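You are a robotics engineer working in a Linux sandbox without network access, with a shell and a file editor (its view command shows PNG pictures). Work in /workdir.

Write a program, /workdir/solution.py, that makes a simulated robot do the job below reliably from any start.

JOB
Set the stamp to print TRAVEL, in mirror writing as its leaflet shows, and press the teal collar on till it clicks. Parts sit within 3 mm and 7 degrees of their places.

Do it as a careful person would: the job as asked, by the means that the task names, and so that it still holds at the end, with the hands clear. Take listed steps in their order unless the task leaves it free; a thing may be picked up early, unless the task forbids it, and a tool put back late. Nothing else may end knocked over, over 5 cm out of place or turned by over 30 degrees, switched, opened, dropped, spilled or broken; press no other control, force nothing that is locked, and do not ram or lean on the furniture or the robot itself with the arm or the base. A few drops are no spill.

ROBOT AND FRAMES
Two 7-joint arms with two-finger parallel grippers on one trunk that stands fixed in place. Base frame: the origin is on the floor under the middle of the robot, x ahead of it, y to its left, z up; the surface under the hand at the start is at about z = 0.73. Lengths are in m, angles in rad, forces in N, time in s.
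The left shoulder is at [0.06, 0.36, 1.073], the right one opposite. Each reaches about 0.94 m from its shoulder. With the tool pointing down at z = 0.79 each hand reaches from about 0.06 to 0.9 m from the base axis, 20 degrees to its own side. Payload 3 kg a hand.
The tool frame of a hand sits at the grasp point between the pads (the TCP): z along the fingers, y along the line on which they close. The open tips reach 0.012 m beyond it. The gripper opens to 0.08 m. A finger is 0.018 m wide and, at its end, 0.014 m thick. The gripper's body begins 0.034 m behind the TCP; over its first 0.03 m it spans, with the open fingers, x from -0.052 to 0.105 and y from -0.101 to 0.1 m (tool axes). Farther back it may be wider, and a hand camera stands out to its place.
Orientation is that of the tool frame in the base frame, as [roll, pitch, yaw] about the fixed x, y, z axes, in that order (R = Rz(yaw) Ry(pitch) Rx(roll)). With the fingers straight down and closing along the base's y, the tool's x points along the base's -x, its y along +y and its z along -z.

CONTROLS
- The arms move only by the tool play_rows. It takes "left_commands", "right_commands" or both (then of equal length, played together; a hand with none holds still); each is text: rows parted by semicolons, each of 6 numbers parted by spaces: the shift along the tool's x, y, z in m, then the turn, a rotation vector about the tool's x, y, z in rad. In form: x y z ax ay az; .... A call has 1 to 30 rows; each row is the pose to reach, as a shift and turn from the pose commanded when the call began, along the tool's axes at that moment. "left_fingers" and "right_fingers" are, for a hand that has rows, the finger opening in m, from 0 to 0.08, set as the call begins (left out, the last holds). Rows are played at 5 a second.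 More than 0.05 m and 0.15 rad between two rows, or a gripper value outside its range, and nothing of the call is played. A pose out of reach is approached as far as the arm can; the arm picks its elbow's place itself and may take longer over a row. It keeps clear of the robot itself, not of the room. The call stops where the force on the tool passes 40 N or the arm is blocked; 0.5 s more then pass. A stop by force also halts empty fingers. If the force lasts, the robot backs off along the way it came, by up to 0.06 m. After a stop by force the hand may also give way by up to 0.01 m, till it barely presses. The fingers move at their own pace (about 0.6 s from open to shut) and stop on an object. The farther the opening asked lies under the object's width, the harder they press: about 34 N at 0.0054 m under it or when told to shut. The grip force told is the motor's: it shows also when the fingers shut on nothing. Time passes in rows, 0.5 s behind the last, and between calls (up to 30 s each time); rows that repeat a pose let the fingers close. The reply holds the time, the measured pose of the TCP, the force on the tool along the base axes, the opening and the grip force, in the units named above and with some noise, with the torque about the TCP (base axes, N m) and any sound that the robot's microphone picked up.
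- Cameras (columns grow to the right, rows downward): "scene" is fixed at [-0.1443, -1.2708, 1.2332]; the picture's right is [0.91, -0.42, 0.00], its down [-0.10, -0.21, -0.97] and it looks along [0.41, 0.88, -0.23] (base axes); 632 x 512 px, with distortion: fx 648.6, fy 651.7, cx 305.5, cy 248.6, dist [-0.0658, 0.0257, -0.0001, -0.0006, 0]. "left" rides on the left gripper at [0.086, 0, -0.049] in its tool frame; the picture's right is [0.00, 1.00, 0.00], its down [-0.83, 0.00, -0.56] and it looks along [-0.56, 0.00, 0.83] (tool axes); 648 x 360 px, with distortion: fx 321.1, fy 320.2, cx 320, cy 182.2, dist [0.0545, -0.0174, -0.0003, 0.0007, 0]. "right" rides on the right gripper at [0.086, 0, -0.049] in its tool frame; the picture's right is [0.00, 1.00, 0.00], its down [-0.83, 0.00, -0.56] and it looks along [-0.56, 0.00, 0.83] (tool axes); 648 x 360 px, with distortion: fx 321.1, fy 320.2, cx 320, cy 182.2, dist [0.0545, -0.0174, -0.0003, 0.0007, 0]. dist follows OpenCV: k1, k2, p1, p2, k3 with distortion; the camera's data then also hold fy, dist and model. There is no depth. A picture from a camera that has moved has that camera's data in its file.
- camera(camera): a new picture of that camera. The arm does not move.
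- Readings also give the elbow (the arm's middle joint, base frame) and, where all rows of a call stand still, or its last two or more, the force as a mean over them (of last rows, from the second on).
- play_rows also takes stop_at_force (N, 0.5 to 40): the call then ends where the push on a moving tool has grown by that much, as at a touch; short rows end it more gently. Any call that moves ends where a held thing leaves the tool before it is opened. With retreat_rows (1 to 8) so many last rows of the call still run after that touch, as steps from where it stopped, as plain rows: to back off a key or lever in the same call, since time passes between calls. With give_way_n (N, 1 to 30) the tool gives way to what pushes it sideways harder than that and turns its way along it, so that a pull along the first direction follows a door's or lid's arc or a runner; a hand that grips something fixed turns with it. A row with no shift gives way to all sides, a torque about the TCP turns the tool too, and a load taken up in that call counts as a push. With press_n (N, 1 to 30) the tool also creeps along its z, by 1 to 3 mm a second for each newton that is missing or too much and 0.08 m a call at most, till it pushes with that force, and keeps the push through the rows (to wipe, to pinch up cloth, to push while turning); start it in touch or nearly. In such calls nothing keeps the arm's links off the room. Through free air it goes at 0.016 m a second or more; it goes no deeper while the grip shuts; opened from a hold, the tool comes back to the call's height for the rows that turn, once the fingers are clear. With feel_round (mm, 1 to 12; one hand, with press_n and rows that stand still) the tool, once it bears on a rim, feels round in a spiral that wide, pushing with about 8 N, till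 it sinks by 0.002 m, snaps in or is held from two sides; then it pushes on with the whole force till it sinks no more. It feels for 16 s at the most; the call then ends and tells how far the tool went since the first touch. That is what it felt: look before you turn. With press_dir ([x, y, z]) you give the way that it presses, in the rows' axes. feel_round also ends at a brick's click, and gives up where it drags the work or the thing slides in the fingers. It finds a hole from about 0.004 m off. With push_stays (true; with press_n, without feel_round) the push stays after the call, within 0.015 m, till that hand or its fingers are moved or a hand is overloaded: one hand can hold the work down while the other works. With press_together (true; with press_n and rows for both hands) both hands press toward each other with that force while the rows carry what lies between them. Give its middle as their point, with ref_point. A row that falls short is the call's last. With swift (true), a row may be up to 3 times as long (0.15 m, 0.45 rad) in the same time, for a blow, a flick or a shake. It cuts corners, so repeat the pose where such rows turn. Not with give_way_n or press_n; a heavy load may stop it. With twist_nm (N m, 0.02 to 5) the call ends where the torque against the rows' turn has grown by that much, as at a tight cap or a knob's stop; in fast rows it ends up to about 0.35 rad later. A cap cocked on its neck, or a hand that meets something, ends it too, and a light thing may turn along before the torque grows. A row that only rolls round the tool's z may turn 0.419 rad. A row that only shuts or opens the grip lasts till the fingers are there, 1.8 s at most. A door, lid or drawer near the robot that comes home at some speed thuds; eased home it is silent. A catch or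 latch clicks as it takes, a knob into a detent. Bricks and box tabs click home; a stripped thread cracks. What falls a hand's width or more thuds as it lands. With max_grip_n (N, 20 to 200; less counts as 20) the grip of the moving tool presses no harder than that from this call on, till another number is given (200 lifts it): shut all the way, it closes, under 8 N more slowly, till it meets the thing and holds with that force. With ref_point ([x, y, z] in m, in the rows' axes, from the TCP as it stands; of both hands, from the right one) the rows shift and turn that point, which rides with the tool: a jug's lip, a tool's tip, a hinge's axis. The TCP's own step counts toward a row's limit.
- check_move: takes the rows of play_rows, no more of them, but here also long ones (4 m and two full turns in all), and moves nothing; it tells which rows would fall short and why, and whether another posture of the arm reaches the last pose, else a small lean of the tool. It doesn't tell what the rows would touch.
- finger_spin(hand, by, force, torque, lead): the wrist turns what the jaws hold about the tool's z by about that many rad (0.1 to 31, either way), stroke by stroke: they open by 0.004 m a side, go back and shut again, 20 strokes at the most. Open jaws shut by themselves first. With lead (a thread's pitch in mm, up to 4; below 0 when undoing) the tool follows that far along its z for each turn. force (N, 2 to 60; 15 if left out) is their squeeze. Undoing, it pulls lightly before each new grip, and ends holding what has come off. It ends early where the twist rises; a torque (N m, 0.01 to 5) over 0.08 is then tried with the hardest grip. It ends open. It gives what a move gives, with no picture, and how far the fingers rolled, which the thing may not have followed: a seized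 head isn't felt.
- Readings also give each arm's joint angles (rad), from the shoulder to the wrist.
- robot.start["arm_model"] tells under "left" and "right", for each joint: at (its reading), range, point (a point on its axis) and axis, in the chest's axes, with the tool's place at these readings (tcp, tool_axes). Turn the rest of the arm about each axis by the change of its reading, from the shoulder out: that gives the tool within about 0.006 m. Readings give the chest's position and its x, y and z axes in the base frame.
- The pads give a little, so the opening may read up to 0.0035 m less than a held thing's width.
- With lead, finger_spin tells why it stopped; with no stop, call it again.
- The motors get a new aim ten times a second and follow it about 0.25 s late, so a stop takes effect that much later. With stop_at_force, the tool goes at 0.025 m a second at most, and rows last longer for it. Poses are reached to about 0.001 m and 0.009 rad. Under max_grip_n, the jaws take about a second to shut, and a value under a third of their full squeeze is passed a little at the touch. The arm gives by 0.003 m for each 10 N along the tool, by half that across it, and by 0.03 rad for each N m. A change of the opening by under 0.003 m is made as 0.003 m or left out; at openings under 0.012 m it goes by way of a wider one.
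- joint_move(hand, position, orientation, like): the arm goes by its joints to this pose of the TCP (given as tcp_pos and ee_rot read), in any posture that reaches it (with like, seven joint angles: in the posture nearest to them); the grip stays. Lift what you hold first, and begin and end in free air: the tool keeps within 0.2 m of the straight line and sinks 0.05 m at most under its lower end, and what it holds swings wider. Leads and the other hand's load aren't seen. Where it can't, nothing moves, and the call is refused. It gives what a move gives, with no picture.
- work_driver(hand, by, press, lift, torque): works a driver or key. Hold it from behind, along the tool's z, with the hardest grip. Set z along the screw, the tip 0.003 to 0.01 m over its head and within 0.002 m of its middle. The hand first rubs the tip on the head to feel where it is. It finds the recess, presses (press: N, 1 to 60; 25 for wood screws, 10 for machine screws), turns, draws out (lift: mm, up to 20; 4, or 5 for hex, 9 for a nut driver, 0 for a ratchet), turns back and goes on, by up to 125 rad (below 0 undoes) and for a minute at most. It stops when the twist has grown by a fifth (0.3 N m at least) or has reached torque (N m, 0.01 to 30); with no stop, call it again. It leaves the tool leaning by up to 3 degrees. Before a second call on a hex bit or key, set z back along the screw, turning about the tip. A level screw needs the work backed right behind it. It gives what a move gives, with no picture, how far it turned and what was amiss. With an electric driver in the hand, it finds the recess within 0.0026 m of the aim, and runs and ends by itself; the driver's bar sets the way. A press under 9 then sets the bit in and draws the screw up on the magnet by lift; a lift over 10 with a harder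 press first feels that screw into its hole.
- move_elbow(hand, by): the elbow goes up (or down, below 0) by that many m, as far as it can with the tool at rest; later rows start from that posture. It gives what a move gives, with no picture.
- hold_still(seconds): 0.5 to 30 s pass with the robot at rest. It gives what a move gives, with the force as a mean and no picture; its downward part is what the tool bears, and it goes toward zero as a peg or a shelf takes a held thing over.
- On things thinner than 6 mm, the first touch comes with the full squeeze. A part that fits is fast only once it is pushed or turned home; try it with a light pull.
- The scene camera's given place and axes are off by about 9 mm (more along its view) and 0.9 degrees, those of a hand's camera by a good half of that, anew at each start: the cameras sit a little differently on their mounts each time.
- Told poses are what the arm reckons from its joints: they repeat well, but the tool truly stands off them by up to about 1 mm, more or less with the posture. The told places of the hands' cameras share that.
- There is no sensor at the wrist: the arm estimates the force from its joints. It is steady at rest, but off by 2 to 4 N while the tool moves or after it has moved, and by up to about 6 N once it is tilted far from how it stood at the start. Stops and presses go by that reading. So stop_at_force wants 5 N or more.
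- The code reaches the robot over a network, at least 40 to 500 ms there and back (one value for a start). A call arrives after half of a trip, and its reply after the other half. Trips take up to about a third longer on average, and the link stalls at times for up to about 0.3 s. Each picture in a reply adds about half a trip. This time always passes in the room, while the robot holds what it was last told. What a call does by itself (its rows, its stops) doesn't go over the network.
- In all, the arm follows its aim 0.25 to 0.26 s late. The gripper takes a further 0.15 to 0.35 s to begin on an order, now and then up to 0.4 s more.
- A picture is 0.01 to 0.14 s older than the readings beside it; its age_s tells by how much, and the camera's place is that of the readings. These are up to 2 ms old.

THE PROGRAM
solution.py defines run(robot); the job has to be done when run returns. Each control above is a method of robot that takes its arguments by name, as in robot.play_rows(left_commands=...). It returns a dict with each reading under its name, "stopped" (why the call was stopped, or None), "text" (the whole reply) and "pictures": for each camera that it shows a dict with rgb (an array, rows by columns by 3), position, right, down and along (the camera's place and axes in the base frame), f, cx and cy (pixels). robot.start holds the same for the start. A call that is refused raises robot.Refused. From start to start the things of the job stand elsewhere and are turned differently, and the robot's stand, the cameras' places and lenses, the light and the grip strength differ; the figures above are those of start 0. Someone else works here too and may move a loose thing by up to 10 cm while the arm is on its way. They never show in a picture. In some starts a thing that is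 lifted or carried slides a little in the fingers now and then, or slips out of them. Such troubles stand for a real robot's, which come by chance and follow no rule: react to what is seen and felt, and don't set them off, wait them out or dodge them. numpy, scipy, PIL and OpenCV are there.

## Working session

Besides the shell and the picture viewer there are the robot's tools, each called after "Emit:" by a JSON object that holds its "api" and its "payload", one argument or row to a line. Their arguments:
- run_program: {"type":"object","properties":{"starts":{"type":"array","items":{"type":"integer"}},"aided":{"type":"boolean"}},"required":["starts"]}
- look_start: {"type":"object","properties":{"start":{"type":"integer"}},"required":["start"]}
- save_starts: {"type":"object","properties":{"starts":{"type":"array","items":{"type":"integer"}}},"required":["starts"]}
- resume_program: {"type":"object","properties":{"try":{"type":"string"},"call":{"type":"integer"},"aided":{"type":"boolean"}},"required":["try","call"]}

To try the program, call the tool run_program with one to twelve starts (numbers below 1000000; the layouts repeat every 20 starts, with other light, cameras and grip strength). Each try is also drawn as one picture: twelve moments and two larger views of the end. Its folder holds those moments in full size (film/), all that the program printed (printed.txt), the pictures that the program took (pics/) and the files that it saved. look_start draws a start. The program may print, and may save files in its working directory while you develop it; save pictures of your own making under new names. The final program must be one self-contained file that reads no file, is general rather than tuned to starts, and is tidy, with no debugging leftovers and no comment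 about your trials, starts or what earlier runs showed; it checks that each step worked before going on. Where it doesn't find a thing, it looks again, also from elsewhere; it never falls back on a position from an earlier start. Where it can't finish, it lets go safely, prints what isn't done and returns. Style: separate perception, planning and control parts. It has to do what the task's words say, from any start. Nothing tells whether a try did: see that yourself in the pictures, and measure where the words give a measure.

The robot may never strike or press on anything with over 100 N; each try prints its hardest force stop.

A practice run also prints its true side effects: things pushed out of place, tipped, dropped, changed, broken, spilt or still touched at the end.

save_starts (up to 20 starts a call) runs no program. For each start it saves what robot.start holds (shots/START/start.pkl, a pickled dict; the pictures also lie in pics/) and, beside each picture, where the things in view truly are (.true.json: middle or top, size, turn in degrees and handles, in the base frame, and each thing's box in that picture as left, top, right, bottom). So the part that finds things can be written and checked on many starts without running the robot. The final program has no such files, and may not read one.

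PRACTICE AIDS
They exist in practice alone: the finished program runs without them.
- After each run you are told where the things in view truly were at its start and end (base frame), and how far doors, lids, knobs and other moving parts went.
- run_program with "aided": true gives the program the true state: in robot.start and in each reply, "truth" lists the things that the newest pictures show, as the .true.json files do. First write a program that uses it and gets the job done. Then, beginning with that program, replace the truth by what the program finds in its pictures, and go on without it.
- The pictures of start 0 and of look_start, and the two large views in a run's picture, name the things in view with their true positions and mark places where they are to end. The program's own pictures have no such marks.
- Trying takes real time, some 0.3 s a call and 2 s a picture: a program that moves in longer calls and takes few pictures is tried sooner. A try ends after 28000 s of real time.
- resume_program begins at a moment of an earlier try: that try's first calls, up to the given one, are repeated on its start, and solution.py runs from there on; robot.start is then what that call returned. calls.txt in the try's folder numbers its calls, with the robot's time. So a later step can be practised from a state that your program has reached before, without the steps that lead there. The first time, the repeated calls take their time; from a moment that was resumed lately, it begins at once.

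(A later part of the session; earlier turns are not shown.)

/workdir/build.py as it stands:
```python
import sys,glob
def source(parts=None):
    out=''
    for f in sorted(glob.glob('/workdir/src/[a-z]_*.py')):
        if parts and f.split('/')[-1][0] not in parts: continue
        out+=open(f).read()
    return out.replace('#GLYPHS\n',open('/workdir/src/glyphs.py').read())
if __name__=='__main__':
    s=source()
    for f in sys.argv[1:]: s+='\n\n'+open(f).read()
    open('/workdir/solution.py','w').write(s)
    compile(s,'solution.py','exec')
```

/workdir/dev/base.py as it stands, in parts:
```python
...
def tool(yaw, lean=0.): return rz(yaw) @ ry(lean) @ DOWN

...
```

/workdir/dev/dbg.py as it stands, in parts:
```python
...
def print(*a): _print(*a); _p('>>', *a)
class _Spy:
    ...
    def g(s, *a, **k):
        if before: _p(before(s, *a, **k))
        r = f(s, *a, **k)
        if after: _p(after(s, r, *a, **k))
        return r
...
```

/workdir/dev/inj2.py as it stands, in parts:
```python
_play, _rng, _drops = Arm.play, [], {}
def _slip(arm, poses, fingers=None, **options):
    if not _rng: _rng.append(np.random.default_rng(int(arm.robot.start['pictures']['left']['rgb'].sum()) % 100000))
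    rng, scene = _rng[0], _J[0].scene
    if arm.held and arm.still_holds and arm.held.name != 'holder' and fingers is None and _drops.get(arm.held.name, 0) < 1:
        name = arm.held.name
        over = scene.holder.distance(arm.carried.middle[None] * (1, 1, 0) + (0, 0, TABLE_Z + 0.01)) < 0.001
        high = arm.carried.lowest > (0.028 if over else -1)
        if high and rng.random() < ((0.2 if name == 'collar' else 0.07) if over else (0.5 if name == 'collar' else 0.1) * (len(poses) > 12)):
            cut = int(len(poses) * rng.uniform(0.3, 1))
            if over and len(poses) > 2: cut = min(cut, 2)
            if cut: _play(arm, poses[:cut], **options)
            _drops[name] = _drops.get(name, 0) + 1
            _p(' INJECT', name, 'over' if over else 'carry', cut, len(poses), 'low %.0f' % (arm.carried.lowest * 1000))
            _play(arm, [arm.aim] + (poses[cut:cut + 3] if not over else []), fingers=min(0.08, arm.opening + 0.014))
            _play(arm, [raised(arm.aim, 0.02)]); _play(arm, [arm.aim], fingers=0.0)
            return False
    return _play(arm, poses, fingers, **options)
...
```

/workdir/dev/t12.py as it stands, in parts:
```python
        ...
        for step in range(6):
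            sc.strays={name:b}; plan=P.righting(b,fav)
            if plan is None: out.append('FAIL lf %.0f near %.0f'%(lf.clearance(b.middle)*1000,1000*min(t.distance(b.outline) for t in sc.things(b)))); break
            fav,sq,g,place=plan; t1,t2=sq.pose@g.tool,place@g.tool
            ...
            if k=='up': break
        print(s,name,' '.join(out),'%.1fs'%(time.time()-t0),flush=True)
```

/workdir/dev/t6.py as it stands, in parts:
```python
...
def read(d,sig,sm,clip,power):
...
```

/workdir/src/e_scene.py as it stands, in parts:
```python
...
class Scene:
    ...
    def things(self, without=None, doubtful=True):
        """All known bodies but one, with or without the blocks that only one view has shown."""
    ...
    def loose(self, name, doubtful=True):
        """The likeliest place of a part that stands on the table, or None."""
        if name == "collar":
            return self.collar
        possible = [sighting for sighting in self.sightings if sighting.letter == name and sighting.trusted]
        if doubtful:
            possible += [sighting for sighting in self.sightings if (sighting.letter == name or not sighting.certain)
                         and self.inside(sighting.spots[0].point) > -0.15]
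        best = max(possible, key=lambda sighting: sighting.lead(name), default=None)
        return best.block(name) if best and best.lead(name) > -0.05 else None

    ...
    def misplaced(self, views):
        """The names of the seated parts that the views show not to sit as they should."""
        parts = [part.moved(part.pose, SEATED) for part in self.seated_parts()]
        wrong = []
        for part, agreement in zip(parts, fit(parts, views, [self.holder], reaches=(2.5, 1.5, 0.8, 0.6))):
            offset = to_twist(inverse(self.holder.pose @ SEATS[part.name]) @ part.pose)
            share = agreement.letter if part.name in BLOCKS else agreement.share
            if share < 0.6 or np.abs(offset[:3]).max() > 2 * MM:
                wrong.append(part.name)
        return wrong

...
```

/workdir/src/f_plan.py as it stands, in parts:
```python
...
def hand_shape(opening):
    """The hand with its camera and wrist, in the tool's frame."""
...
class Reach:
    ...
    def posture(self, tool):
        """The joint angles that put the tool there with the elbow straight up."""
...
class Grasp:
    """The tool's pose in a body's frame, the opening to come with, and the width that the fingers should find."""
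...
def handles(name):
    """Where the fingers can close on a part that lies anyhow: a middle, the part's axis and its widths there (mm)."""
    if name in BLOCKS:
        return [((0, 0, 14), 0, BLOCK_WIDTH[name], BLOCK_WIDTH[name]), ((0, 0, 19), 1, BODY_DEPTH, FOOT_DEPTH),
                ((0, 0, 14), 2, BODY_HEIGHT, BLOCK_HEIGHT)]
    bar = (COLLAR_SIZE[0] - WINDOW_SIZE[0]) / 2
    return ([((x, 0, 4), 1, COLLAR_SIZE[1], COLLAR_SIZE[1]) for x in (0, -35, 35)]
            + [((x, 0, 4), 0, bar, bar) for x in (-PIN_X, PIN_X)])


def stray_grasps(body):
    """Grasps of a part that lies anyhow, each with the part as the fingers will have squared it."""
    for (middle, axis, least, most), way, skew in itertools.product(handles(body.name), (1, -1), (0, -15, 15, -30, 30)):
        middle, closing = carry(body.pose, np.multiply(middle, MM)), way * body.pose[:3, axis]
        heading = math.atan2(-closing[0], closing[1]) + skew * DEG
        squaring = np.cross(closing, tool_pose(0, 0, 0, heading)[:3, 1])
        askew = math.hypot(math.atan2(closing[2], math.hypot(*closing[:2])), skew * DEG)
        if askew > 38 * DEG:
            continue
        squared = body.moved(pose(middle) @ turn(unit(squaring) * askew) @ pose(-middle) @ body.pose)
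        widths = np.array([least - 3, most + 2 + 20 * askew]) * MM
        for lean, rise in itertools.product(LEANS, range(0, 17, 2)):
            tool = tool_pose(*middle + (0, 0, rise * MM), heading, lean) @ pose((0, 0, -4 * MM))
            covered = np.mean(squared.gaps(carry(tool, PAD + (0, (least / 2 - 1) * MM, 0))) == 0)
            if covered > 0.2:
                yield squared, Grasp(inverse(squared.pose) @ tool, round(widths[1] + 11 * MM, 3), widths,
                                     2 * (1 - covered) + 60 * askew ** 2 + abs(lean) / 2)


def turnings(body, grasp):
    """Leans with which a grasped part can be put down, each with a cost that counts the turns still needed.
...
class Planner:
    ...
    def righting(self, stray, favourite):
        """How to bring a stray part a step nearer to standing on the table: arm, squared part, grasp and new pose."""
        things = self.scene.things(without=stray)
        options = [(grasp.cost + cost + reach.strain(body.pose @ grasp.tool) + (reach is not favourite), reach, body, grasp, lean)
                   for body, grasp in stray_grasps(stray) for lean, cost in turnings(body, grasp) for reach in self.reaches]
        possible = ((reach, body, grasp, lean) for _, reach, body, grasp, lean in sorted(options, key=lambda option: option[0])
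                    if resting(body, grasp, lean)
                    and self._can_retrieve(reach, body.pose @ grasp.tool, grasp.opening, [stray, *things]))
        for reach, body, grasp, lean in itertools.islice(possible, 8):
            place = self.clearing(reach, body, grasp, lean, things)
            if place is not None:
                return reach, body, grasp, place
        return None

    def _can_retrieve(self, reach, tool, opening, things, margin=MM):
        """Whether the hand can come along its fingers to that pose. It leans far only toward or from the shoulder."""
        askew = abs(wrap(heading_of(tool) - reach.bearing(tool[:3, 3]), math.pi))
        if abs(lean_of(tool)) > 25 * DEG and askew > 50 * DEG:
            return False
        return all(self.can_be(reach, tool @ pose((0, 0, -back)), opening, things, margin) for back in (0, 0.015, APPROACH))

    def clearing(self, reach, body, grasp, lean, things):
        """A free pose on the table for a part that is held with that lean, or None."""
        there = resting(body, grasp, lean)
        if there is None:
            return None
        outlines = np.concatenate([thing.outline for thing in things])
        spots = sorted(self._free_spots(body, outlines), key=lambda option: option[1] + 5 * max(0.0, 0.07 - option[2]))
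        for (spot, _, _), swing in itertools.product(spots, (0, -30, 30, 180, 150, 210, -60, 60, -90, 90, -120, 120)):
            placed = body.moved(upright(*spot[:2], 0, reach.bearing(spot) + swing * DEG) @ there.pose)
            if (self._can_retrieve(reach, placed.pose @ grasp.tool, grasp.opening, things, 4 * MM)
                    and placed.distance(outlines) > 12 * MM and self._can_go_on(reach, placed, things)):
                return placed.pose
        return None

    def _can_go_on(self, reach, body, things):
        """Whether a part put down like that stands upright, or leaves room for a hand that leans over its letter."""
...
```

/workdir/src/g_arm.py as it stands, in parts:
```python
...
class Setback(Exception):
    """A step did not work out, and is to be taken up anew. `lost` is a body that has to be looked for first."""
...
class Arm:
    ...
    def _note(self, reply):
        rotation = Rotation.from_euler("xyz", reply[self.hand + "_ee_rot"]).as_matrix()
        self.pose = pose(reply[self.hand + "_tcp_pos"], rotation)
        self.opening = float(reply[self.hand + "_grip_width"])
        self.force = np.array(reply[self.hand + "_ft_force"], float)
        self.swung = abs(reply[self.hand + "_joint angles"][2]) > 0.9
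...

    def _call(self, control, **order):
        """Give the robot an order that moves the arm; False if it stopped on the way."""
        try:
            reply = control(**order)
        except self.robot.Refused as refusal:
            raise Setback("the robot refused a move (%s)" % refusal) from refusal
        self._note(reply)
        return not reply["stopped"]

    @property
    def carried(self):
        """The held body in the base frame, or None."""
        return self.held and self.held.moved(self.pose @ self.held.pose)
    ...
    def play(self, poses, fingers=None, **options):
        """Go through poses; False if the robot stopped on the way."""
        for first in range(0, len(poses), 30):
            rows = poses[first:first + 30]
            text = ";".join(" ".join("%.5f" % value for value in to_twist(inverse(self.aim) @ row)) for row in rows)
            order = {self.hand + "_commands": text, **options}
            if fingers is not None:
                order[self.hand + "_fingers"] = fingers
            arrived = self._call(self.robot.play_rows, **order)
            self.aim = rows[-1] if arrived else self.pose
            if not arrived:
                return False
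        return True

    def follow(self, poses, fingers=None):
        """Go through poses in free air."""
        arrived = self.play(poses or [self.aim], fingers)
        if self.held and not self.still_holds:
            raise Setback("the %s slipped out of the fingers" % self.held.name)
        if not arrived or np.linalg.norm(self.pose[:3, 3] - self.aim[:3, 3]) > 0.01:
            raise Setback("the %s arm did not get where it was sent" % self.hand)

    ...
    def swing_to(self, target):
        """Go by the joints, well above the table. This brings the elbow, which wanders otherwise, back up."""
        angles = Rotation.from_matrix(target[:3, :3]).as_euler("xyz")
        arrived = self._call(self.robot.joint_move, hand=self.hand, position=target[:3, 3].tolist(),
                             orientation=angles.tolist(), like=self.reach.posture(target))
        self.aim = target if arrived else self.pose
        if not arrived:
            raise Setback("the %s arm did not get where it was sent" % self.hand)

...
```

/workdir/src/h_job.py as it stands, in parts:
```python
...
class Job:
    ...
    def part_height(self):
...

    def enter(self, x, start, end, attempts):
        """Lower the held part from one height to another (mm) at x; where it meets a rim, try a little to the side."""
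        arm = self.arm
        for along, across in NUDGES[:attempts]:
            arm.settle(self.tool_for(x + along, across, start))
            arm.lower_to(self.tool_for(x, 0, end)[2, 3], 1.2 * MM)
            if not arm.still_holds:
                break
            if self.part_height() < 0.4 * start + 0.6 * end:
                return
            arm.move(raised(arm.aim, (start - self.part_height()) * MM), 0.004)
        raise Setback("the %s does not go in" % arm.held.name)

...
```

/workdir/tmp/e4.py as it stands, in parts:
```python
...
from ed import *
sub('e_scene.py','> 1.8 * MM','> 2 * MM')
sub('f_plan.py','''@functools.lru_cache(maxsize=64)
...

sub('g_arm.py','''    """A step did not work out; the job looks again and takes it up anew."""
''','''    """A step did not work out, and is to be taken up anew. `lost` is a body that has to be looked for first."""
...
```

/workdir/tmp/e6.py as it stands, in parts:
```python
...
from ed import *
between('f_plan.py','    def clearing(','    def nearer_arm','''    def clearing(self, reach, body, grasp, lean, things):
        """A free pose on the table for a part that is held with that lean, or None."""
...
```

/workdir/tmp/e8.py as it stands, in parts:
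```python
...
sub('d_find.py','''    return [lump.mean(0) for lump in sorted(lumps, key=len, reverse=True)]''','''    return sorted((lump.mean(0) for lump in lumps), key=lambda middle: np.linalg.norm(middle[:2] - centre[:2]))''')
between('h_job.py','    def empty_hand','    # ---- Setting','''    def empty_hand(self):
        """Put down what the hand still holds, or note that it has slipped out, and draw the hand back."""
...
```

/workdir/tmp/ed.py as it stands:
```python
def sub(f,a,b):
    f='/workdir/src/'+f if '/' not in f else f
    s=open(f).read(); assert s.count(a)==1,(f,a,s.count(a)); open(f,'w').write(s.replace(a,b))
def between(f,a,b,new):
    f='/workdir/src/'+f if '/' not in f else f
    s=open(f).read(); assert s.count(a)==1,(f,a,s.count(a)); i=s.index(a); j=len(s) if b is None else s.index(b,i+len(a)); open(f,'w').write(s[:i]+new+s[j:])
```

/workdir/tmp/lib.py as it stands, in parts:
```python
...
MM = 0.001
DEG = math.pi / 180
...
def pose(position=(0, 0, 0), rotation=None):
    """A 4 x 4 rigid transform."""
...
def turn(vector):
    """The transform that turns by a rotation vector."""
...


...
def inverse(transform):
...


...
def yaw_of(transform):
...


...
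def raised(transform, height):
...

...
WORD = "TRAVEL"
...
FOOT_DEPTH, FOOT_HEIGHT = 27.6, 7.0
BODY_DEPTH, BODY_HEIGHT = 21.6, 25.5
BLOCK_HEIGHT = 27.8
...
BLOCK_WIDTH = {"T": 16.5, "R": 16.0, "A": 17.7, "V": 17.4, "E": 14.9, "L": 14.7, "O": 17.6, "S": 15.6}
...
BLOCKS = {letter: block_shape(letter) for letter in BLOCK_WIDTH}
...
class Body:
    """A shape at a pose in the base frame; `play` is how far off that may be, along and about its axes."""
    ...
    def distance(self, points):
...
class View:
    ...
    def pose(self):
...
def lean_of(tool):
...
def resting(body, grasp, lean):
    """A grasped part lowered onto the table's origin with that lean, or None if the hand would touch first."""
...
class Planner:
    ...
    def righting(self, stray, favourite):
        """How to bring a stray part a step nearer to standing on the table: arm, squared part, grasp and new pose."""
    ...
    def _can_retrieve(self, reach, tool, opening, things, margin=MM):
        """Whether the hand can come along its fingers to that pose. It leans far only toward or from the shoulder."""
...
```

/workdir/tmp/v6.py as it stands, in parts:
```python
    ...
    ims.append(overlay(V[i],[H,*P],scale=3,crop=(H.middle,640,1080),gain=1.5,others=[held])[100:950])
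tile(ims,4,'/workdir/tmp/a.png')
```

```bash
cd /workdir && cat > tmp/p1.py <<'E'
import sys; sys.path.insert(0,'/workdir/tmp')
from ed import *
sub('f_plan.py','''        return [((0, 0, 14), 0, BLOCK_WIDTH[name], BLOCK_WIDTH[name]), ((0, 0, 19), 1, BODY_DEPTH, FOOT_DEPTH),
                ((0, 0, 14), 2, BODY_HEIGHT, BLOCK_HEIGHT)]
''','''        return ([((0, 0, 14), 0, BLOCK_WIDTH[name], BLOCK_WIDTH[name]), ((0, 0, 14), 2, BODY_HEIGHT, BLOCK_HEIGHT)]
                + [((x, 0, 19), 1, BODY_DEPTH, FOOT_DEPTH) for x in (0, -3.5, 3.5)])
''')
sub('f_plan.py','''def stray_grasps(body):
    """Grasps of a part that lies anyhow, each with the part as the fingers will have squared it."""
''','''def stray_grasps(body, things):
    """Grasps of a part that lies anyhow, each with the part as the fingers will have squared it.

    Those cost more in which the closing fingers would also catch one of the other things.
    """
    neighbours = [thing.outline for thing in things if thing.name in BLOCKS and body.distance(thing.outline) < 0.02]
''')
sub('f_plan.py','''            if covered > 0.2:
                yield squared, Grasp(inverse(squared.pose) @ tool, round(widths[1] + 11 * MM, 3), widths,
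                                     2 * (1 - covered) + 60 * askew ** 2 + abs(lean) / 2)
''','''            if covered > 0.2:
                shut = Body("hand", hand_shape(least * MM), tool)
                catches = any(shut.distance(outline) < 0.8 * MM for outline in neighbours)
                yield squared, Grasp(inverse(squared.pose) @ tool, round(widths[1] + 11 * MM, 3), widths,
                                     2 * (1 - covered) + 60 * askew ** 2 + abs(lean) / 2 + 25 * catches)
''')
sub('f_plan.py','''                   for body, grasp in stray_grasps(stray) for lean, cost in turnings(body, grasp) for reach in self.reaches]''',
'''                   for body, grasp in stray_grasps(stray, things)
                   for lean, cost in turnings(body, grasp) for reach in self.reaches]''')
sub('e_scene.py','''        """The names of the seated parts that the views show not to sit as they should."""
''','''        """The names of the seated parts that the views show not to sit as they should.

        Till the last block is in, the others have to leave it room; then they may use what play the pocket has.
        """
        leeway = np.array([3.5 if WORD[-1] in self.seated else 2, 2, 2]) * MM
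''')
sub('e_scene.py','np.abs(offset[:3]).max() > 2 * MM:','(np.abs(offset[:3]) > leeway).any():')
sub('g_arm.py','''        self._note(reply)
        return not reply["stopped"]
''','''        self._note(reply)
        self.aim = self.pose if reply["stopped"] else target
        if self.held and not self.still_holds:
            raise Setback("the %s slipped out of the fingers" % self.held.name)
        return not reply["stopped"]
''')
sub('g_arm.py','''    def _call(self, control, **order):
        """Give the robot an order that moves the arm; False if it stopped on the way."""''','''    def _call(self, control, target, **order):
        """Give the robot an order that takes the tool to a target; False if it stopped on the way."""''')
sub('g_arm.py','''            arrived = self._call(self.robot.play_rows, **order)
            self.aim = rows[-1] if arrived else self.pose
            if not arrived:
                return False
''','''            if not self._call(self.robot.play_rows, rows[-1], **order):
                return False
''')
sub('g_arm.py','''        arrived = self.play(poses or [self.aim], fingers)
        if self.held and not self.still_holds:
            raise Setback("the %s slipped out of the fingers" % self.held.name)
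        if not arrived or''','''        arrived = self.play(poses or [self.aim], fingers)
        if not arrived or''')
sub('g_arm.py','''        arrived = self._call(self.robot.joint_move, hand=self.hand, position=target[:3, 3].tolist(),
                             orientation=angles.tolist(), like=self.reach.posture(target))
        self.aim = target if arrived else self.pose
        if not arrived:
''','''        if not self._call(self.robot.joint_move, target, hand=self.hand, position=target[:3, 3].tolist(),
                          orientation=angles.tolist(), like=self.reach.posture(target)):
''')
sub('h_job.py','''            if not arm.still_holds:
                break
            if self.part_height()''','''            if self.part_height()''')
sub('/workdir/dev/inj2.py','''            _play(arm, [arm.aim] + (poses[cut:cut + 3] if not over else []), fingers=min(0.08, arm.opening + 0.014))
            _play(arm, [raised(arm.aim, 0.02)]); _play(arm, [arm.aim], fingers=0.0)
''','''            _play(arm, [arm.aim] + (poses[cut:cut + 3] if not over else []), fingers=min(0.08, arm.opening + 0.014))
            _play(arm, [raised(arm.aim, 0.02)]); _play(arm, [arm.aim], fingers=0.0)
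''')
E
python3 tmp/p1.py; cd dev && python3 t12.py 3 | awk '{print}' | cut -c1-170 | grep -c FAIL; python3 t12.py 4 | tail -8 | cut -c1-170;  cd ..; bash tmp/ev.sh 020_start152 | sed -n '/INJECT/,$p' | grep -v "lumps\|q3\|in hand\|stopped in" | cut -c1-140;  bash tmp/ev.sh 020_start156 | sed -n '/INJECT/,$p' | grep -v "lumps\|q3\|in hand\|stopped in" | cut -c1-140
```

```text
2
17 V x+ [R ax1 -0>-0 z15 25mm sh0] x+ [R ax1 26>-46 z16 17mm sh18] up 0.7s
17 V y- [L ax0 26>-46 z28 9mm sh27] up 0.2s
18 V x+ [L ax1 -46>26 z16 30mm sh18] up 0.3s
18 T down [R ax1 26>-46 z16 171mm sh18] x+ [R ax1 26>-46 z16 26mm sh18] up 0.7s
18 E y+ [L ax0 26>-46 z16 38mm sh27] up 0.2s
19 R x+ [L ax1 26>-46 z18 54mm sh18] up 0.5s
19 L down [L ax0 18>-46 z18 17mm sh17] y- [L ax0 26>-46 z18 20mm sh27] up 0.6s
19 A down [L ax0 18>-46 z18 197mm sh17] y- [L ax0 26>-46 z16 18mm sh27] up 0.7s
 INJECT A over 0 1 low 42
>> Again, as the A does not go in.
 look round A
  stray A mid [611. 257. 755.] up [-0.    0.01  1.  ] low 12.4
 righting side 1 axis 1 lean 0 -> -0 z 36 cost 0.0 to A mid [521. 212. 743.] up [0. 0. 1.] low 0.0
 INJECT E over 0 1 low 43
>> Again, as the E does not go in.
 look round E
  stray E mid [614. 224. 756.] up [-0.01  0.01  1.  ] low 13.2
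 righting side 1 axis 1 lean -0 -> -0 z 36 cost 0.0 to E mid [524. 179. 743.] up [0. 0. 1.] low 0.0
 INJECT L over 0 1 low 43
>> Again, as the L does not go in.
 look round L
  stray L mid [615. 210. 756.] up [-0.01 -0.01  1.  ] low 12.6
 righting side 1 axis 1 lean -0 -> -1 z 36 cost 0.0 to L mid [525. 180. 743.] up [-0. -0.  1.] low 0.0
     #365 t 689 truth E ([0.613, 0.225, 0.796], 95.0, 0)
     #366 t 693 truth E ([0.51, 0.187, 0.794], 158.0, 0)
     #367 t 695 truth E ([0.51, 0.186, 0.752], 158.0, 0)
     #368 t 698 truth E ([0.511, 0.186, 0.744], 158.0, 0)
 look round L
  stray L mid [520. 182. 748.] up [ 0.95 -0.02  0.33] low 7.0
 righting side 1 axis 1 lean 26 -> -45 z 24 cost 0.8 to L mid [516. 178. 743.] up [ 0. -0.  1.] low 0.0
     #394 t 773 truth E ([0.511, 0.186, 0.784], 158.0, 0)
     #395 t 779 truth E ([0.518, 0.187, 0.799], 45.0, 44)
     #396 t 784 truth E ([0.522, 0.177, 0.803], -24.0, 71)
     #397 t 787 truth E ([0.522, 0.176, 0.758], -24.0, 71)
     #398 t 788 truth E ([0.522, 0.176, 0.756], -24.0, 71)
 look round L
  stray L mid [521. 176. 753.] up [-1.   -0.03  0.02] low 15.1
 righting side 1 axis 1 lean 26 -> -46 z 29 cost 0.8 to L mid [518. 172. 744.] up [-0.29  0.    0.96] low 0.0
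     #427 t 876 truth L ([0.518, 0.178, 0.738], -75.0, 90)
     #427 t 876 truth E ([0.52, 0.177, 0.753], -96.0, 90)
     #428 t 878 truth E ([0.521, 0.177, 0.793], -89.0, 90)
     #429 t 884 truth E ([0.514, 0.175, 0.795], -134.0, 45)
     #430 t 889 truth E ([0.519, 0.172, 0.796], 158.0, 18)
     #431 t 892 truth E ([0.519, 0.171, 0.754], 158.0, 18)
     #432 t 893 truth E ([0.518, 0.171, 0.747], 158.0, 18)
 look round L
  stray L mid [521. 169. 747.] up [ 0.96 -0.11  0.25] low 5.2
 righting side 1 axis 1 lean 26 -> -46 z 22 cost 1.6 to L mid [519. 168. 743.] up [ 0.06 -0.    1.  ] low -0.0
     #458 t 981 truth L ([0.545, 0.17, 0.744], -140.0, 0)
     #458 t 981 truth E ([0.512, 0.171, 0.744], 174.0, 1)
     #459 t 982 truth E ([0.512, 0.172, 0.785], 174.0, 1)
     #460 t 988 truth E ([0.518, 0.175, 0.8], 62.0, 42)
     #461 t 994 truth E ([0.523, 0.166, 0.805], -19.0, 72)
     #462 t 996 truth E ([0.523, 0.166, 0.769], -20.0, 75)
  misplaced ['E']
  misplaced ['E']
>> Again, as the E does not sit as it should.
 look round E
 righting side 1 axis 1 lean -0 -> -0 z 35 cost 0.0 to L mid [510. 224. 743.] up [0. 0. 1.] low 0.0
 INJECT collar over 0 1 low 29
>> Again, as the collar does not go in.
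 look round collar
  stray collar mid [612. 252. 756.] up [ 0. -0. -1.] low 21.4
 righting side 1 axis 1 lean -0 -> -0 z 36 cost 1.2 to collar mid [522. 207. 734.] up [-0.  0. -1.] low 0.0
 look round collar
   #672 t 1398 z 34.6 F [-7.0, 2.0, 18.4] w 0.0448  ['heard: snap']
>> The stamp is set to TRAVEL and its collar has clicked.
 INJECT R carry 43 58 low 49
>> Again, as the R slipped out of the fingers.
     #182 t 549 truth R ([0.47, -0.195, 0.738], 44.0, 90)
 look round R
  stray R mid [ 471. -194.  738.] up [-1.   -0.01  0.01] low -0.1
 righting side -1 axis 1 lean 26 -> -46 z 16 cost 1.1 to R mid [ 479. -185.  745.] up [-0.3   0.    0.95] low -0.0
     #204 t 627 truth R ([0.47, -0.195, 0.738], -35.0, 90)
 look round R
 INJECT collar over 0 1 low 41
>> Again, as the collar does not go in.
 look round collar
  stray collar mid [555.  10. 756.] up [ 0.   -0.01 -1.  ] low 21.3
 righting side -1 axis 1 lean -0 -> 0 z 36 cost 1.2 to collar mid [465. -20. 734.] up [ 0.  0. -1.] low 0.0
 look round collar
   #439 t 1140 z 33.7 F [-1.8, -1.1, 10.4] w 0.0449  ['heard: snap']
>> The stamp is set to TRAVEL and its collar has clicked.
```

```bash
cd /workdir/dev && (python3 t12.py 3 > ../tmp/o3.txt & sleep 2; python3 t12.py 5 > ../tmp/o5.txt; wait); (python3 t12.py 6 > ../tmp/o6.txt & sleep 2; python3 t12.py 7 > ../tmp/o7.txt; wait); cat ../tmp/o[3567].txt | grep -v " up [0-9.]*s" | cut -c1-260; cat ../tmp/o[3567].txt | awk '{n=gsub(/\[/,"["); c[n]++} END{for(k in c) print k,c[k]}'
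```

```text
6 T down FAIL lf 95 near 27 2.8s
6 E down FAIL lf 99 near 3 3.5s
6 E down FAIL lf 146 near 25 2.7s
17 E x+ FAIL lf 29 near 59 10.9s
1 R x- FAIL lf 23 near 29 10.5s
18 E x- FAIL lf 59 near 6 1.3s
0 6
1 122
2 111
3 1
```

```bash
cd /workdir/dev && cat > t13.py <<'E'
src=open('/workdir/dev/t12.py').read()
src=src.replace("plan=P.righting(b,fav)\n","plan=P.righting(b,fav) if s in ONLY else 0\n            if plan==0: break\n            if plan is None: diag(P,sc,b,R)\n").replace("    print(s,name","    if s in ONLY: print(s,name")
import sys
ONLY=[int(x) for x in sys.argv[2:]]
def diag(P,sc,b,R):
    things=sc.things(without=b); G=list(stray_grasps(b,things)); print('   at',b.middle,'yaw',yaw_of(b.pose)/DEG,'grasps',len(G),'near',[(t.name,round(t.distance(b.outline)*1000)) for t in things if t.distance(b.outline)<.1])
    ok=[(r,q,g) for q,g in G for r in R if P._can_retrieve(r,q.pose@g.tool,g.opening,[b,*things])]
    print('   possible',len(ok),sorted({(r.side,int(np.abs(g.tool[:3,1]).argmax()),round(lean_of(q.pose@g.tool)/DEG),round(g.cost)) for r,q,g in ok})[:30])
    print('   turnings',sum(1 for r,q,g in ok for l,c in turnings(q,g) if resting(q,g,l)))
exec(src)
E
grep -l FAIL ../tmp/o[3567].txt | while read f; do n=$(echo $f | tr -dc 0-9); python3 t13.py $n $(grep FAIL $f | cut -d' ' -f1 | sort -u) | grep -B3 FAIL | cut -c1-400; done
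```

```text
   at [0.52 0.17 0.75] yaw -6.581263513202355 grasps 2880 near [('A', 86), ('S', 74), ('holder', 27)]
   possible 2670 [(-1, 0, -46, 17), (-1, 0, -46, 18), (-1, 0, -35, 17), (-1, 0, -35, 18), (-1, 0, -22, 17), (-1, 0, -22, 18), (-1, 0, -10, 0), (-1, 0, -10, 1), (-1, 0, -10, 4), (-1, 0, -10, 5), (-1, 0, -10, 6), (-1, 0, -10, 17), (-1, 0, -10, 18), (-1, 0, 0, 0), (-1, 0, 0, 1), (-1, 0, 0, 4), (-1, 0, 0, 5), (-1, 0, 0, 16), (-1, 0, 0, 17), (-1, 0, 10, 0), (-1, 0, 10, 1), (-1, 0, 10, 4), (-1, 0, 10, 5
   turnings 2917
6 T down FAIL lf 95 near 27 8.9s
   at [0.53 0.05 0.75] yaw 42.60344877694624 grasps 2880 near [('L', 55), ('V', 3), ('holder', 13)]
   possible 150 [(-1, 0, -22, 17), (-1, 0, -22, 18), (-1, 0, -22, 29), (-1, 0, -22, 31), (-1, 0, -10, 17), (-1, 0, -10, 18), (-1, 0, -10, 29), (-1, 0, -10, 31), (-1, 0, -10, 42), (-1, 0, 0, 16), (-1, 0, 0, 17), (-1, 0, 10, 17), (-1, 0, 10, 18), (-1, 0, 10, 29), (-1, 0, 10, 31), (-1, 0, 10, 42), (-1, 0, 18, 17), (-1, 0, 18, 18), (-1, 0, 18, 29), (-1, 0, 18, 31), (-1, 0, 18, 42), (1, 0, -46, 18), (1
   turnings 203
6 E down FAIL lf 99 near 3 6.2s
   at [ 0.48 -0.05  0.75] yaw -66.25400787586521 grasps 2880 near [('L', 26), ('V', 49), ('R', 25), ('holder', 89), ('collar', 57)]
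   possible 1818 [(-1, 0, -46, 5), (-1, 0, -46, 6), (-1, 0, -46, 18), (-1, 0, -35, 0), (-1, 0, -35, 1), (-1, 0, -35, 2), (-1, 0, -35, 5), (-1, 0, -35, 6), (-1, 0, -35, 17), (-1, 0, -35, 18), (-1, 0, -22, 0), (-1, 0, -22, 1), (-1, 0, -22, 2), (-1, 0, -22, 4), (-1, 0, -22, 5), (-1, 0, -22, 6), (-1, 0, -22, 17), (-1, 0, -22, 18), (-1, 0, -10, 0), (-1, 0, -10, 1), (-1, 0, -10, 4), (-1, 0, -10, 5), (-1
   turnings 2140
6 E down FAIL lf 146 near 25 8.3s
--
   at [0.59 0.05 0.74] yaw -73.07563466467428 grasps 1765 near [('R', 59), ('holder', 66)]
   possible 29 [(-1, 2, -46, 5), (-1, 2, -46, 6), (-1, 2, -35, 1), (-1, 2, -35, 2), (-1, 2, -35, 5), (-1, 2, -35, 6), (1, 2, -46, 5), (1, 2, -46, 6), (1, 2, -35, 1), (1, 2, -35, 2), (1, 2, -35, 5), (1, 2, -35, 6), (1, 2, -35, 18)]
   turnings 58
17 E x+ FAIL lf 29 near 59 10.9s
   at [ 0.64 -0.05  0.74] yaw 43.99934646459175 grasps 1850 near [('V', 29)]
   possible 2 [(-1, 2, -35, 18), (1, 2, -35, 18)]
   turnings 4
1 R x- FAIL lf 23 near 29 10.9s
--
   at [0.51 0.12 0.74] yaw -159.23729177322858 grasps 1765 near [('L', 93), ('holder', 6)]
   possible 0 []
   turnings 0
18 E x- FAIL lf 59 near 6 2.2s
```

```bash
cd /workdir && cat > tmp/p1.py <<'E'
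import sys; sys.path.insert(0,'/workdir/tmp')
from ed import *
between('f_plan.py','''        possible = ((reach, body, grasp, lean) for _''','''    def _can_retrieve''','''        kinds = {}
        for _, reach, body, grasp, lean in sorted(options, key=lambda option: option[0]):
            kind = (reach, round(lean / 0.4), *np.round(grasp.tool[:3, 1:3] * 1.4).ravel())
            if (kind not in kinds and resting(body, grasp, lean)
                    and self._can_retrieve(reach, body.pose @ grasp.tool, grasp.opening, [stray, *things])):
                kinds[kind] = reach, body, grasp, lean
                if len(kinds) == 16:
                    break
        for foresight, (reach, body, grasp, lean) in itertools.product((True, False), kinds.values()):
            place = self.clearing(reach, body, grasp, lean, things, foresight)
            if place is not None:
                return reach, body, grasp, place
        return None

''')
sub('f_plan.py','''    def clearing(self, reach, body, grasp, lean, things):
        """A free pose on the table for a part that is held with that lean, or None."""''','''    def clearing(self, reach, body, grasp, lean, things, foresight=False):
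        """A free pose on the table for a part held with that lean, or None. Foresight leaves room for its next turn."""''')
sub('f_plan.py','''                    and placed.distance(outlines) > 12 * MM and self._can_go_on(reach, placed, things)):''','''                    and placed.distance(outlines) > 12 * MM
                    and (not foresight or self._can_go_on(reach, placed, things))):''')
E
python3 tmp/p1.py; cd dev; (python3 t12.py 3 > ../tmp/o3.txt & sleep 2; python3 t12.py 5 > ../tmp/o5.txt; wait); (python3 t12.py 6 > ../tmp/o6.txt & sleep 2; python3 t12.py 7 > ../tmp/o7.txt; wait); cat ../tmp/o[3567].txt | grep -v " up [0-9]\.[0-9]*s" | cut -c1-300; cat ../tmp/o[3567].txt | awk '{n=gsub(/\[/,"["); c[n]++} END{for(k in c) print k,c[k]}'
```

```text
1 R x- [L ax2 -35>-35 z23 42mm sh0] x- [L ax1 -22>-22 z20 43mm sh0] x- [L ax1 26>-46 z18 15mm sh18] up 10.8s
18 E x- FAIL lf 59 near 6 1.3s
0 1
1 122
2 114
3 3
```

```bash
cd /workdir && python3 build.py dev/dbg.py dev/inj2.py
```

```text
(no output)
```

Emit:
{"api": "run_program", "payload": {
  "starts": [155,157,158,159,171,172],
  "aided": true
}}

```text
start 155: the program ran to its end; ended at 802 s after 361 calls; force stops 0; side effects: none; picture: runs/021_start155/film.png
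truly, at the start (base frame, m): type holder middle [0.375, -0.014, 0.743], turned 178.0 degrees; letter l block middle [0.443, 0.066, 0.744], turned 62.0 degrees; letter e block middle [0.502, 0.096, 0.744], turned -109.0 degrees; letter v block middle [0.571, 0.083, 0.744], turned -105.0 degrees; letter a block middle [0.504, 0.042, 0.744], turned 89.0 degrees; letter r block middle [0.47, -0.249, 0.744], turned -120.0 degrees; letter t block middle [0.48, 0.215, 0.744], turned 57.0 degrees; locking collar middle [0.322, -0.167, 0.734], turned 105.0 degrees; letter s block middle [0.502, 0.265, 0.744], turned -85.0 degrees; stamp leaflet middle [0.745, 0.087, 0.863], turned -83.0 degrees; letter o block middle [0.552, -0.29, 0.744], turned -96.0 degrees
truly, at the end (base frame, m): type holder middle [0.376, -0.014, 0.743], turned 178.0 degrees; letter l block middle [0.418, -0.015, 0.756], turned 178.0 degrees; letter e block middle [0.402, -0.014, 0.756], turned 178.0 degrees; letter v block middle [0.385, -0.014, 0.756], turned 178.0 degrees; letter a block middle [0.367, -0.013, 0.756], turned 178.0 degrees; letter r block middle [0.35, -0.013, 0.756], turned 178.0 degrees; letter t block middle [0.333, -0.012, 0.756], turned 178.0 degrees; locking collar middle [0.376, -0.014, 0.755], turned 178.0 degrees; tape hub middle [0.4, -0.537, 0.757], turned -90.0 degrees; tape hub middle [0.4, -0.453, 0.757], turned -90.0 degrees; tape hub middle [0.484, -0.537, 0.757], turned -90.0 degrees; tape hub middle [0.484, -0.453, 0.757], turned -90.0 degrees; hub block middle [0.442, -0.495, 0.739], turned -90.0 degrees; letter s block middle [0.502, 0.265, 0.744], turned -85.0 degrees; letter o block middle [0.552, -0.29, 0.744], turned -96.0 degrees
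Again, as the R slipped out of the fingers.
Again, as the A slipped out of the fingers.
Again, as the V slipped out of the fingers.
Again, as the collar slipped out of the fingers.
The stamp is set to TRAVEL and its collar has clicked.

start 157: the program ran to its end; ended at 762 s after 386 calls; force stops 0; side effects: none; picture: runs/021_start157/film.png
truly, at the start (base frame, m): type holder middle [0.537, -0.097, 0.743], turned -141.0 degrees; letter l block middle [0.346, 0.126, 0.744], turned -32.0 degrees; letter e block middle [0.564, 0.149, 0.744], turned -152.0 degrees; letter v block middle [0.652, -0.306, 0.744], turned -6.0 degrees; letter a block middle [0.411, -0.028, 0.744], turned 93.0 degrees; letter r block middle [0.513, 0.087, 0.744], turned 94.0 degrees; letter t block middle [0.455, 0.038, 0.744], turned 36.0 degrees; locking collar middle [0.347, -0.209, 0.734], turned -133.0 degrees; stamp leaflet middle [0.725, 0.071, 0.863], turned -91.0 degrees; letter o block middle [0.552, -0.29, 0.744], turned -96.0 degrees; letter s block middle [0.502, 0.265, 0.744], turned -85.0 degrees; tape hub middle [0.484, -0.453, 0.757], turned -90.0 degrees; tape hub middle [0.4, -0.453, 0.757], turned -90.0 degrees; hub block middle [0.442, -0.495, 0.739], turned -90.0 degrees; tape hub middle [0.484, -0.537, 0.757], turned -90.0 degrees
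truly, at the end (base frame, m): type holder middle [0.536, -0.093, 0.743], turned -141.0 degrees; letter l block middle [0.503, -0.12, 0.756], turned 39.0 degrees; letter e block middle [0.516, -0.11, 0.756], turned 39.0 degrees; letter v block middle [0.529, -0.099, 0.756], turned 39.0 degrees; letter a block middle [0.543, -0.088, 0.756], turned 39.0 degrees; letter r block middle [0.556, -0.077, 0.756], turned 39.0 degrees; letter t block middle [0.569, -0.066, 0.756], turned 39.0 degrees; locking collar middle [0.536, -0.093, 0.755], turned -141.0 degrees; tape hub middle [0.4, -0.537, 0.757], turned -90.0 degrees; tape hub middle [0.4, -0.453, 0.757], turned -90.0 degrees; tape hub middle [0.484, -0.537, 0.757], turned -90.0 degrees; tape hub middle [0.484, -0.453, 0.757], turned -90.0 degrees; hub block middle [0.442, -0.495, 0.739], turned -90.0 degrees; letter o block middle [0.552, -0.29, 0.744], turned -96.0 degrees; letter s block middle [0.502, 0.265, 0.744], turned -85.0 degrees
Again, as the T slipped out of the fingers.
Again, as the R slipped out of the fingers.
Again, as the V slipped out of the fingers.
Again, as the collar slipped out of the fingers.
The stamp is set to TRAVEL and its collar has clicked.

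start 158: the program ran to its end; ended at 819 s after 374 calls; force stops 0; side effects: none; picture: runs/021_start158/film.png
truly, at the start (base frame, m): type holder middle [0.509, 0.033, 0.743], turned 97.0 degrees; letter l block middle [0.383, 0.139, 0.744], turned -48.0 degrees; letter e block middle [0.506, 0.165, 0.744], turned -87.0 degrees; letter v block middle [0.445, -0.266, 0.744], turned -124.0 degrees; letter a block middle [0.524, 0.367, 0.744], turned -116.0 degrees; letter r block middle [0.453, -0.12, 0.744], turned -41.0 degrees; letter t block middle [0.373, 0.21, 0.744], turned 158.0 degrees; locking collar middle [0.352, -0.111, 0.734], turned 62.0 degrees; stamp leaflet middle [0.673, 0.138, 0.863], turned -95.0 degrees; letter s block middle [0.502, 0.315, 0.744], turned -85.0 degrees; letter o block middle [0.552, -0.24, 0.744], turned -96.0 degrees
truly, at the end (base frame, m): type holder middle [0.466, 0.033, 0.743], turned 97.0 degrees; letter l block middle [0.471, -0.008, 0.756], turned 97.0 degrees; letter e block middle [0.469, 0.008, 0.756], turned 97.0 degrees; letter v block middle [0.467, 0.024, 0.756], turned 97.0 degrees; letter a block middle [0.465, 0.042, 0.756], turned 97.0 degrees; letter r block middle [0.463, 0.059, 0.756], turned 97.0 degrees; letter t block middle [0.461, 0.075, 0.756], turned 97.0 degrees; locking collar middle [0.466, 0.033, 0.755], turned 97.0 degrees; tape hub middle [0.4, -0.487, 0.757], turned -90.0 degrees; tape hub middle [0.484, -0.487, 0.757], turned -90.0 degrees; tape hub middle [0.4, -0.403, 0.757], turned -90.0 degrees; tape hub middle [0.484, -0.403, 0.757], turned -90.0 degrees; hub block middle [0.442, -0.445, 0.739], turned -90.0 degrees; letter s block middle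 [0.503, 0.313, 0.744], turned -81.0 degrees; dispenser leaflet middle [0.731, -0.66, 0.863], turned -90.0 degrees; letter o block middle [0.552, -0.24, 0.744], turned -96.0 degrees
Again, as the R slipped out of the fingers.
Again, as the A slipped out of the fingers.
The stamp is set to TRAVEL and its collar has clicked.

start 159: the program ran to its end; ended at 908 s after 386 calls; force stops 0; side effects: none; picture: runs/021_start159/film.png
truly, at the start (base frame, m): type holder middle [0.417, 0.06, 0.743], turned -13.0 degrees; letter l block middle [0.299, 0.029, 0.744], turned 158.0 degrees; letter e block middle [0.464, -0.078, 0.744], turned -72.0 degrees; letter v block middle [0.46, 0.243, 0.744], turned -63.0 degrees; letter a block middle [0.302, 0.114, 0.744], turned 56.0 degrees; letter r block middle [0.55, 0.001, 0.744], turned 41.0 degrees; letter t block middle [0.528, 0.207, 0.744], turned 141.0 degrees; locking collar middle [0.379, -0.171, 0.734], turned 28.0 degrees; letter o block middle [0.552, -0.24, 0.744], turned -96.0 degrees; stamp leaflet middle [0.694, 0.02, 0.863], turned -92.0 degrees; tape hub middle [0.484, -0.403, 0.757], turned -90.0 degrees; letter s block middle [0.502, 0.315, 0.744], turned -85.0 degrees; tape hub middle [0.4, -0.403, 0.757], turned -90.0 degrees; hub block middle [0.442, -0.445, 0.739], turned -90.0 degrees
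truly, at the end (base frame, m): type holder middle [0.417, 0.06, 0.743], turned -13.0 degrees; letter l block middle [0.458, 0.05, 0.756], turned 167.0 degrees; letter e block middle [0.442, 0.053, 0.756], turned 167.0 degrees; letter v block middle [0.426, 0.057, 0.756], turned 167.0 degrees; letter a block middle [0.408, 0.062, 0.756], turned 167.0 degrees; letter r block middle [0.392, 0.066, 0.756], turned 167.0 degrees; letter t block middle [0.376, 0.07, 0.756], turned 167.0 degrees; locking collar middle [0.417, 0.06, 0.755], turned -13.0 degrees; tape hub middle [0.4, -0.487, 0.757], turned -90.0 degrees; tape hub middle [0.484, -0.487, 0.757], turned -90.0 degrees; tape hub middle [0.4, -0.403, 0.757], turned -90.0 degrees; tape hub middle [0.484, -0.403, 0.757], turned -90.0 degrees; hub block middle [0.442, -0.445, 0.739], turned -90.0 degrees; letter s block middle [0.502, 0.315, 0.744], turned -85.0 degrees; dispenser leaflet middle [0.731, -0.66, 0.863], turned -90.0 degrees; letter o block middle [0.552, -0.24, 0.744], turned -96.0 degrees
Again, as the T slipped out of the fingers.
Again, as the R slipped out of the fingers.
Again, as the L slipped out of the fingers.
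Again, as the collar slipped out of the fingers.
The stamp is set to TRAVEL and its collar has clicked.

start 171: the program ran to its end; ended at 799 s after 405 calls; force stops 0; side effects: none; picture: runs/021_start171/film.png
truly, at the start (base frame, m): type holder middle [0.476, 0.126, 0.743], turned -117.0 degrees; letter l block middle [0.328, 0.051, 0.744], turned 53.0 degrees; letter e block middle [0.492, 0.24, 0.744], turned 152.0 degrees; letter v block middle [0.45, -0.041, 0.744], turned 72.0 degrees; letter a block middle [0.567, 0.263, 0.744], turned 104.0 degrees; letter r block middle [0.565, 0.075, 0.744], turned -161.0 degrees; letter t block middle [0.59, 0.364, 0.744], turned 46.0 degrees; locking collar middle [0.578, -0.056, 0.734], turned 96.0 degrees; stamp leaflet middle [0.747, 0.153, 0.863], turned -84.0 degrees; letter s block middle [0.502, 0.365, 0.744], turned -85.0 degrees; letter o block middle [0.552, -0.19, 0.744], turned -96.0 degrees
truly, at the end (base frame, m): type holder middle [0.476, 0.127, 0.743], turned -117.0 degrees; letter l block middle [0.457, 0.09, 0.756], turned 62.0 degrees; letter e block middle [0.464, 0.104, 0.756], turned 63.0 degrees; letter v block middle [0.472, 0.119, 0.756], turned 63.0 degrees; letter a block middle [0.48, 0.135, 0.756], turned 63.0 degrees; letter r block middle [0.488, 0.15, 0.756], turned 63.0 degrees; letter t block middle [0.495, 0.165, 0.756], turned 63.0 degrees; locking collar middle [0.476, 0.127, 0.755], turned 63.0 degrees; tape hub middle [0.4, -0.437, 0.757], turned -90.0 degrees; tape hub middle [0.484, -0.437, 0.757], turned -90.0 degrees; tape hub middle [0.4, -0.353, 0.757], turned -90.0 degrees; hub block middle [0.442, -0.395, 0.739], turned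 -90.0 degrees; tape hub middle [0.484, -0.353, 0.757], turned -90.0 degrees; letter s block middle [0.502, 0.365, 0.744], turned -85.0 degrees; dispenser leaflet middle [0.731, -0.61, 0.863], turned -90.0 degrees
Again, as the T slipped out of the fingers.
Again, as the R slipped out of the fingers.
Again, as the A slipped out of the fingers.
Again, as the V slipped out of the fingers.
Again, as the collar slipped out of the fingers.
The stamp is set to TRAVEL and its collar has clicked.

start 172: the program ran to its end; ended at 723 s after 354 calls; force stops 0; side effects: none; picture: runs/021_start172/film.png
truly, at the start (base frame, m): type holder middle [0.611, 0.251, 0.743], turned 95.0 degrees; letter l block middle [0.429, 0.219, 0.744], turned -115.0 degrees; letter e block middle [0.633, 0.373, 0.744], turned -115.0 degrees; letter v block middle [0.648, 0.146, 0.744], turned 153.0 degrees; letter a block middle [0.609, 0.059, 0.744], turned -52.0 degrees; letter r block middle [0.545, 0.24, 0.744], turned 83.0 degrees; letter t block middle [0.502, 0.275, 0.744], turned 157.0 degrees; locking collar middle [0.449, 0.003, 0.734], turned 101.0 degrees; letter s block middle [0.552, 0.415, 0.744], turned -85.0 degrees; stamp leaflet middle [0.82, 0.124, 0.863], turned -100.0 degrees; letter o block middle [0.602, -0.14, 0.744], turned -96.0 degrees; tape hub middle [0.534, -0.303, 0.757], turned -90.0 degrees
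truly, at the end (base frame, m): type holder middle [0.611, 0.251, 0.743], turned 95.0 degrees; letter l block middle [0.615, 0.209, 0.756], turned 95.0 degrees; letter e block middle [0.613, 0.225, 0.756], turned 95.0 degrees; letter v block middle [0.612, 0.242, 0.756], turned 95.0 degrees; letter a block middle [0.611, 0.26, 0.756], turned 95.0 degrees; letter r block middle [0.609, 0.277, 0.756], turned 95.0 degrees; letter t block middle [0.608, 0.294, 0.756], turned 95.0 degrees; locking collar middle [0.611, 0.251, 0.755], turned 95.0 degrees; tape hub middle [0.45, -0.387, 0.757], turned -90.0 degrees; tape hub middle [0.534, -0.387, 0.757], turned -90.0 degrees; letter s block middle [0.552, 0.415, 0.744], turned -85.0 degrees; tape hub middle [0.45, -0.303, 0.757], turned -90.0 degrees; hub block middle [0.492, -0.345, 0.739], turned -90.0 degrees; tape hub middle [0.534, -0.303, 0.757], turned -90.0 degrees; dispenser leaflet middle [0.781, -0.56, 0.863], turned -90.0 degrees
Again, as the fingers did not find the T.
Again, as the E slipped out of the fingers.
Again, as the L slipped out of the fingers.
Again, as the L slipped out of the fingers.
Again, as the collar slipped out of the fingers.
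The stamp is set to TRAVEL and its collar has clicked.
```

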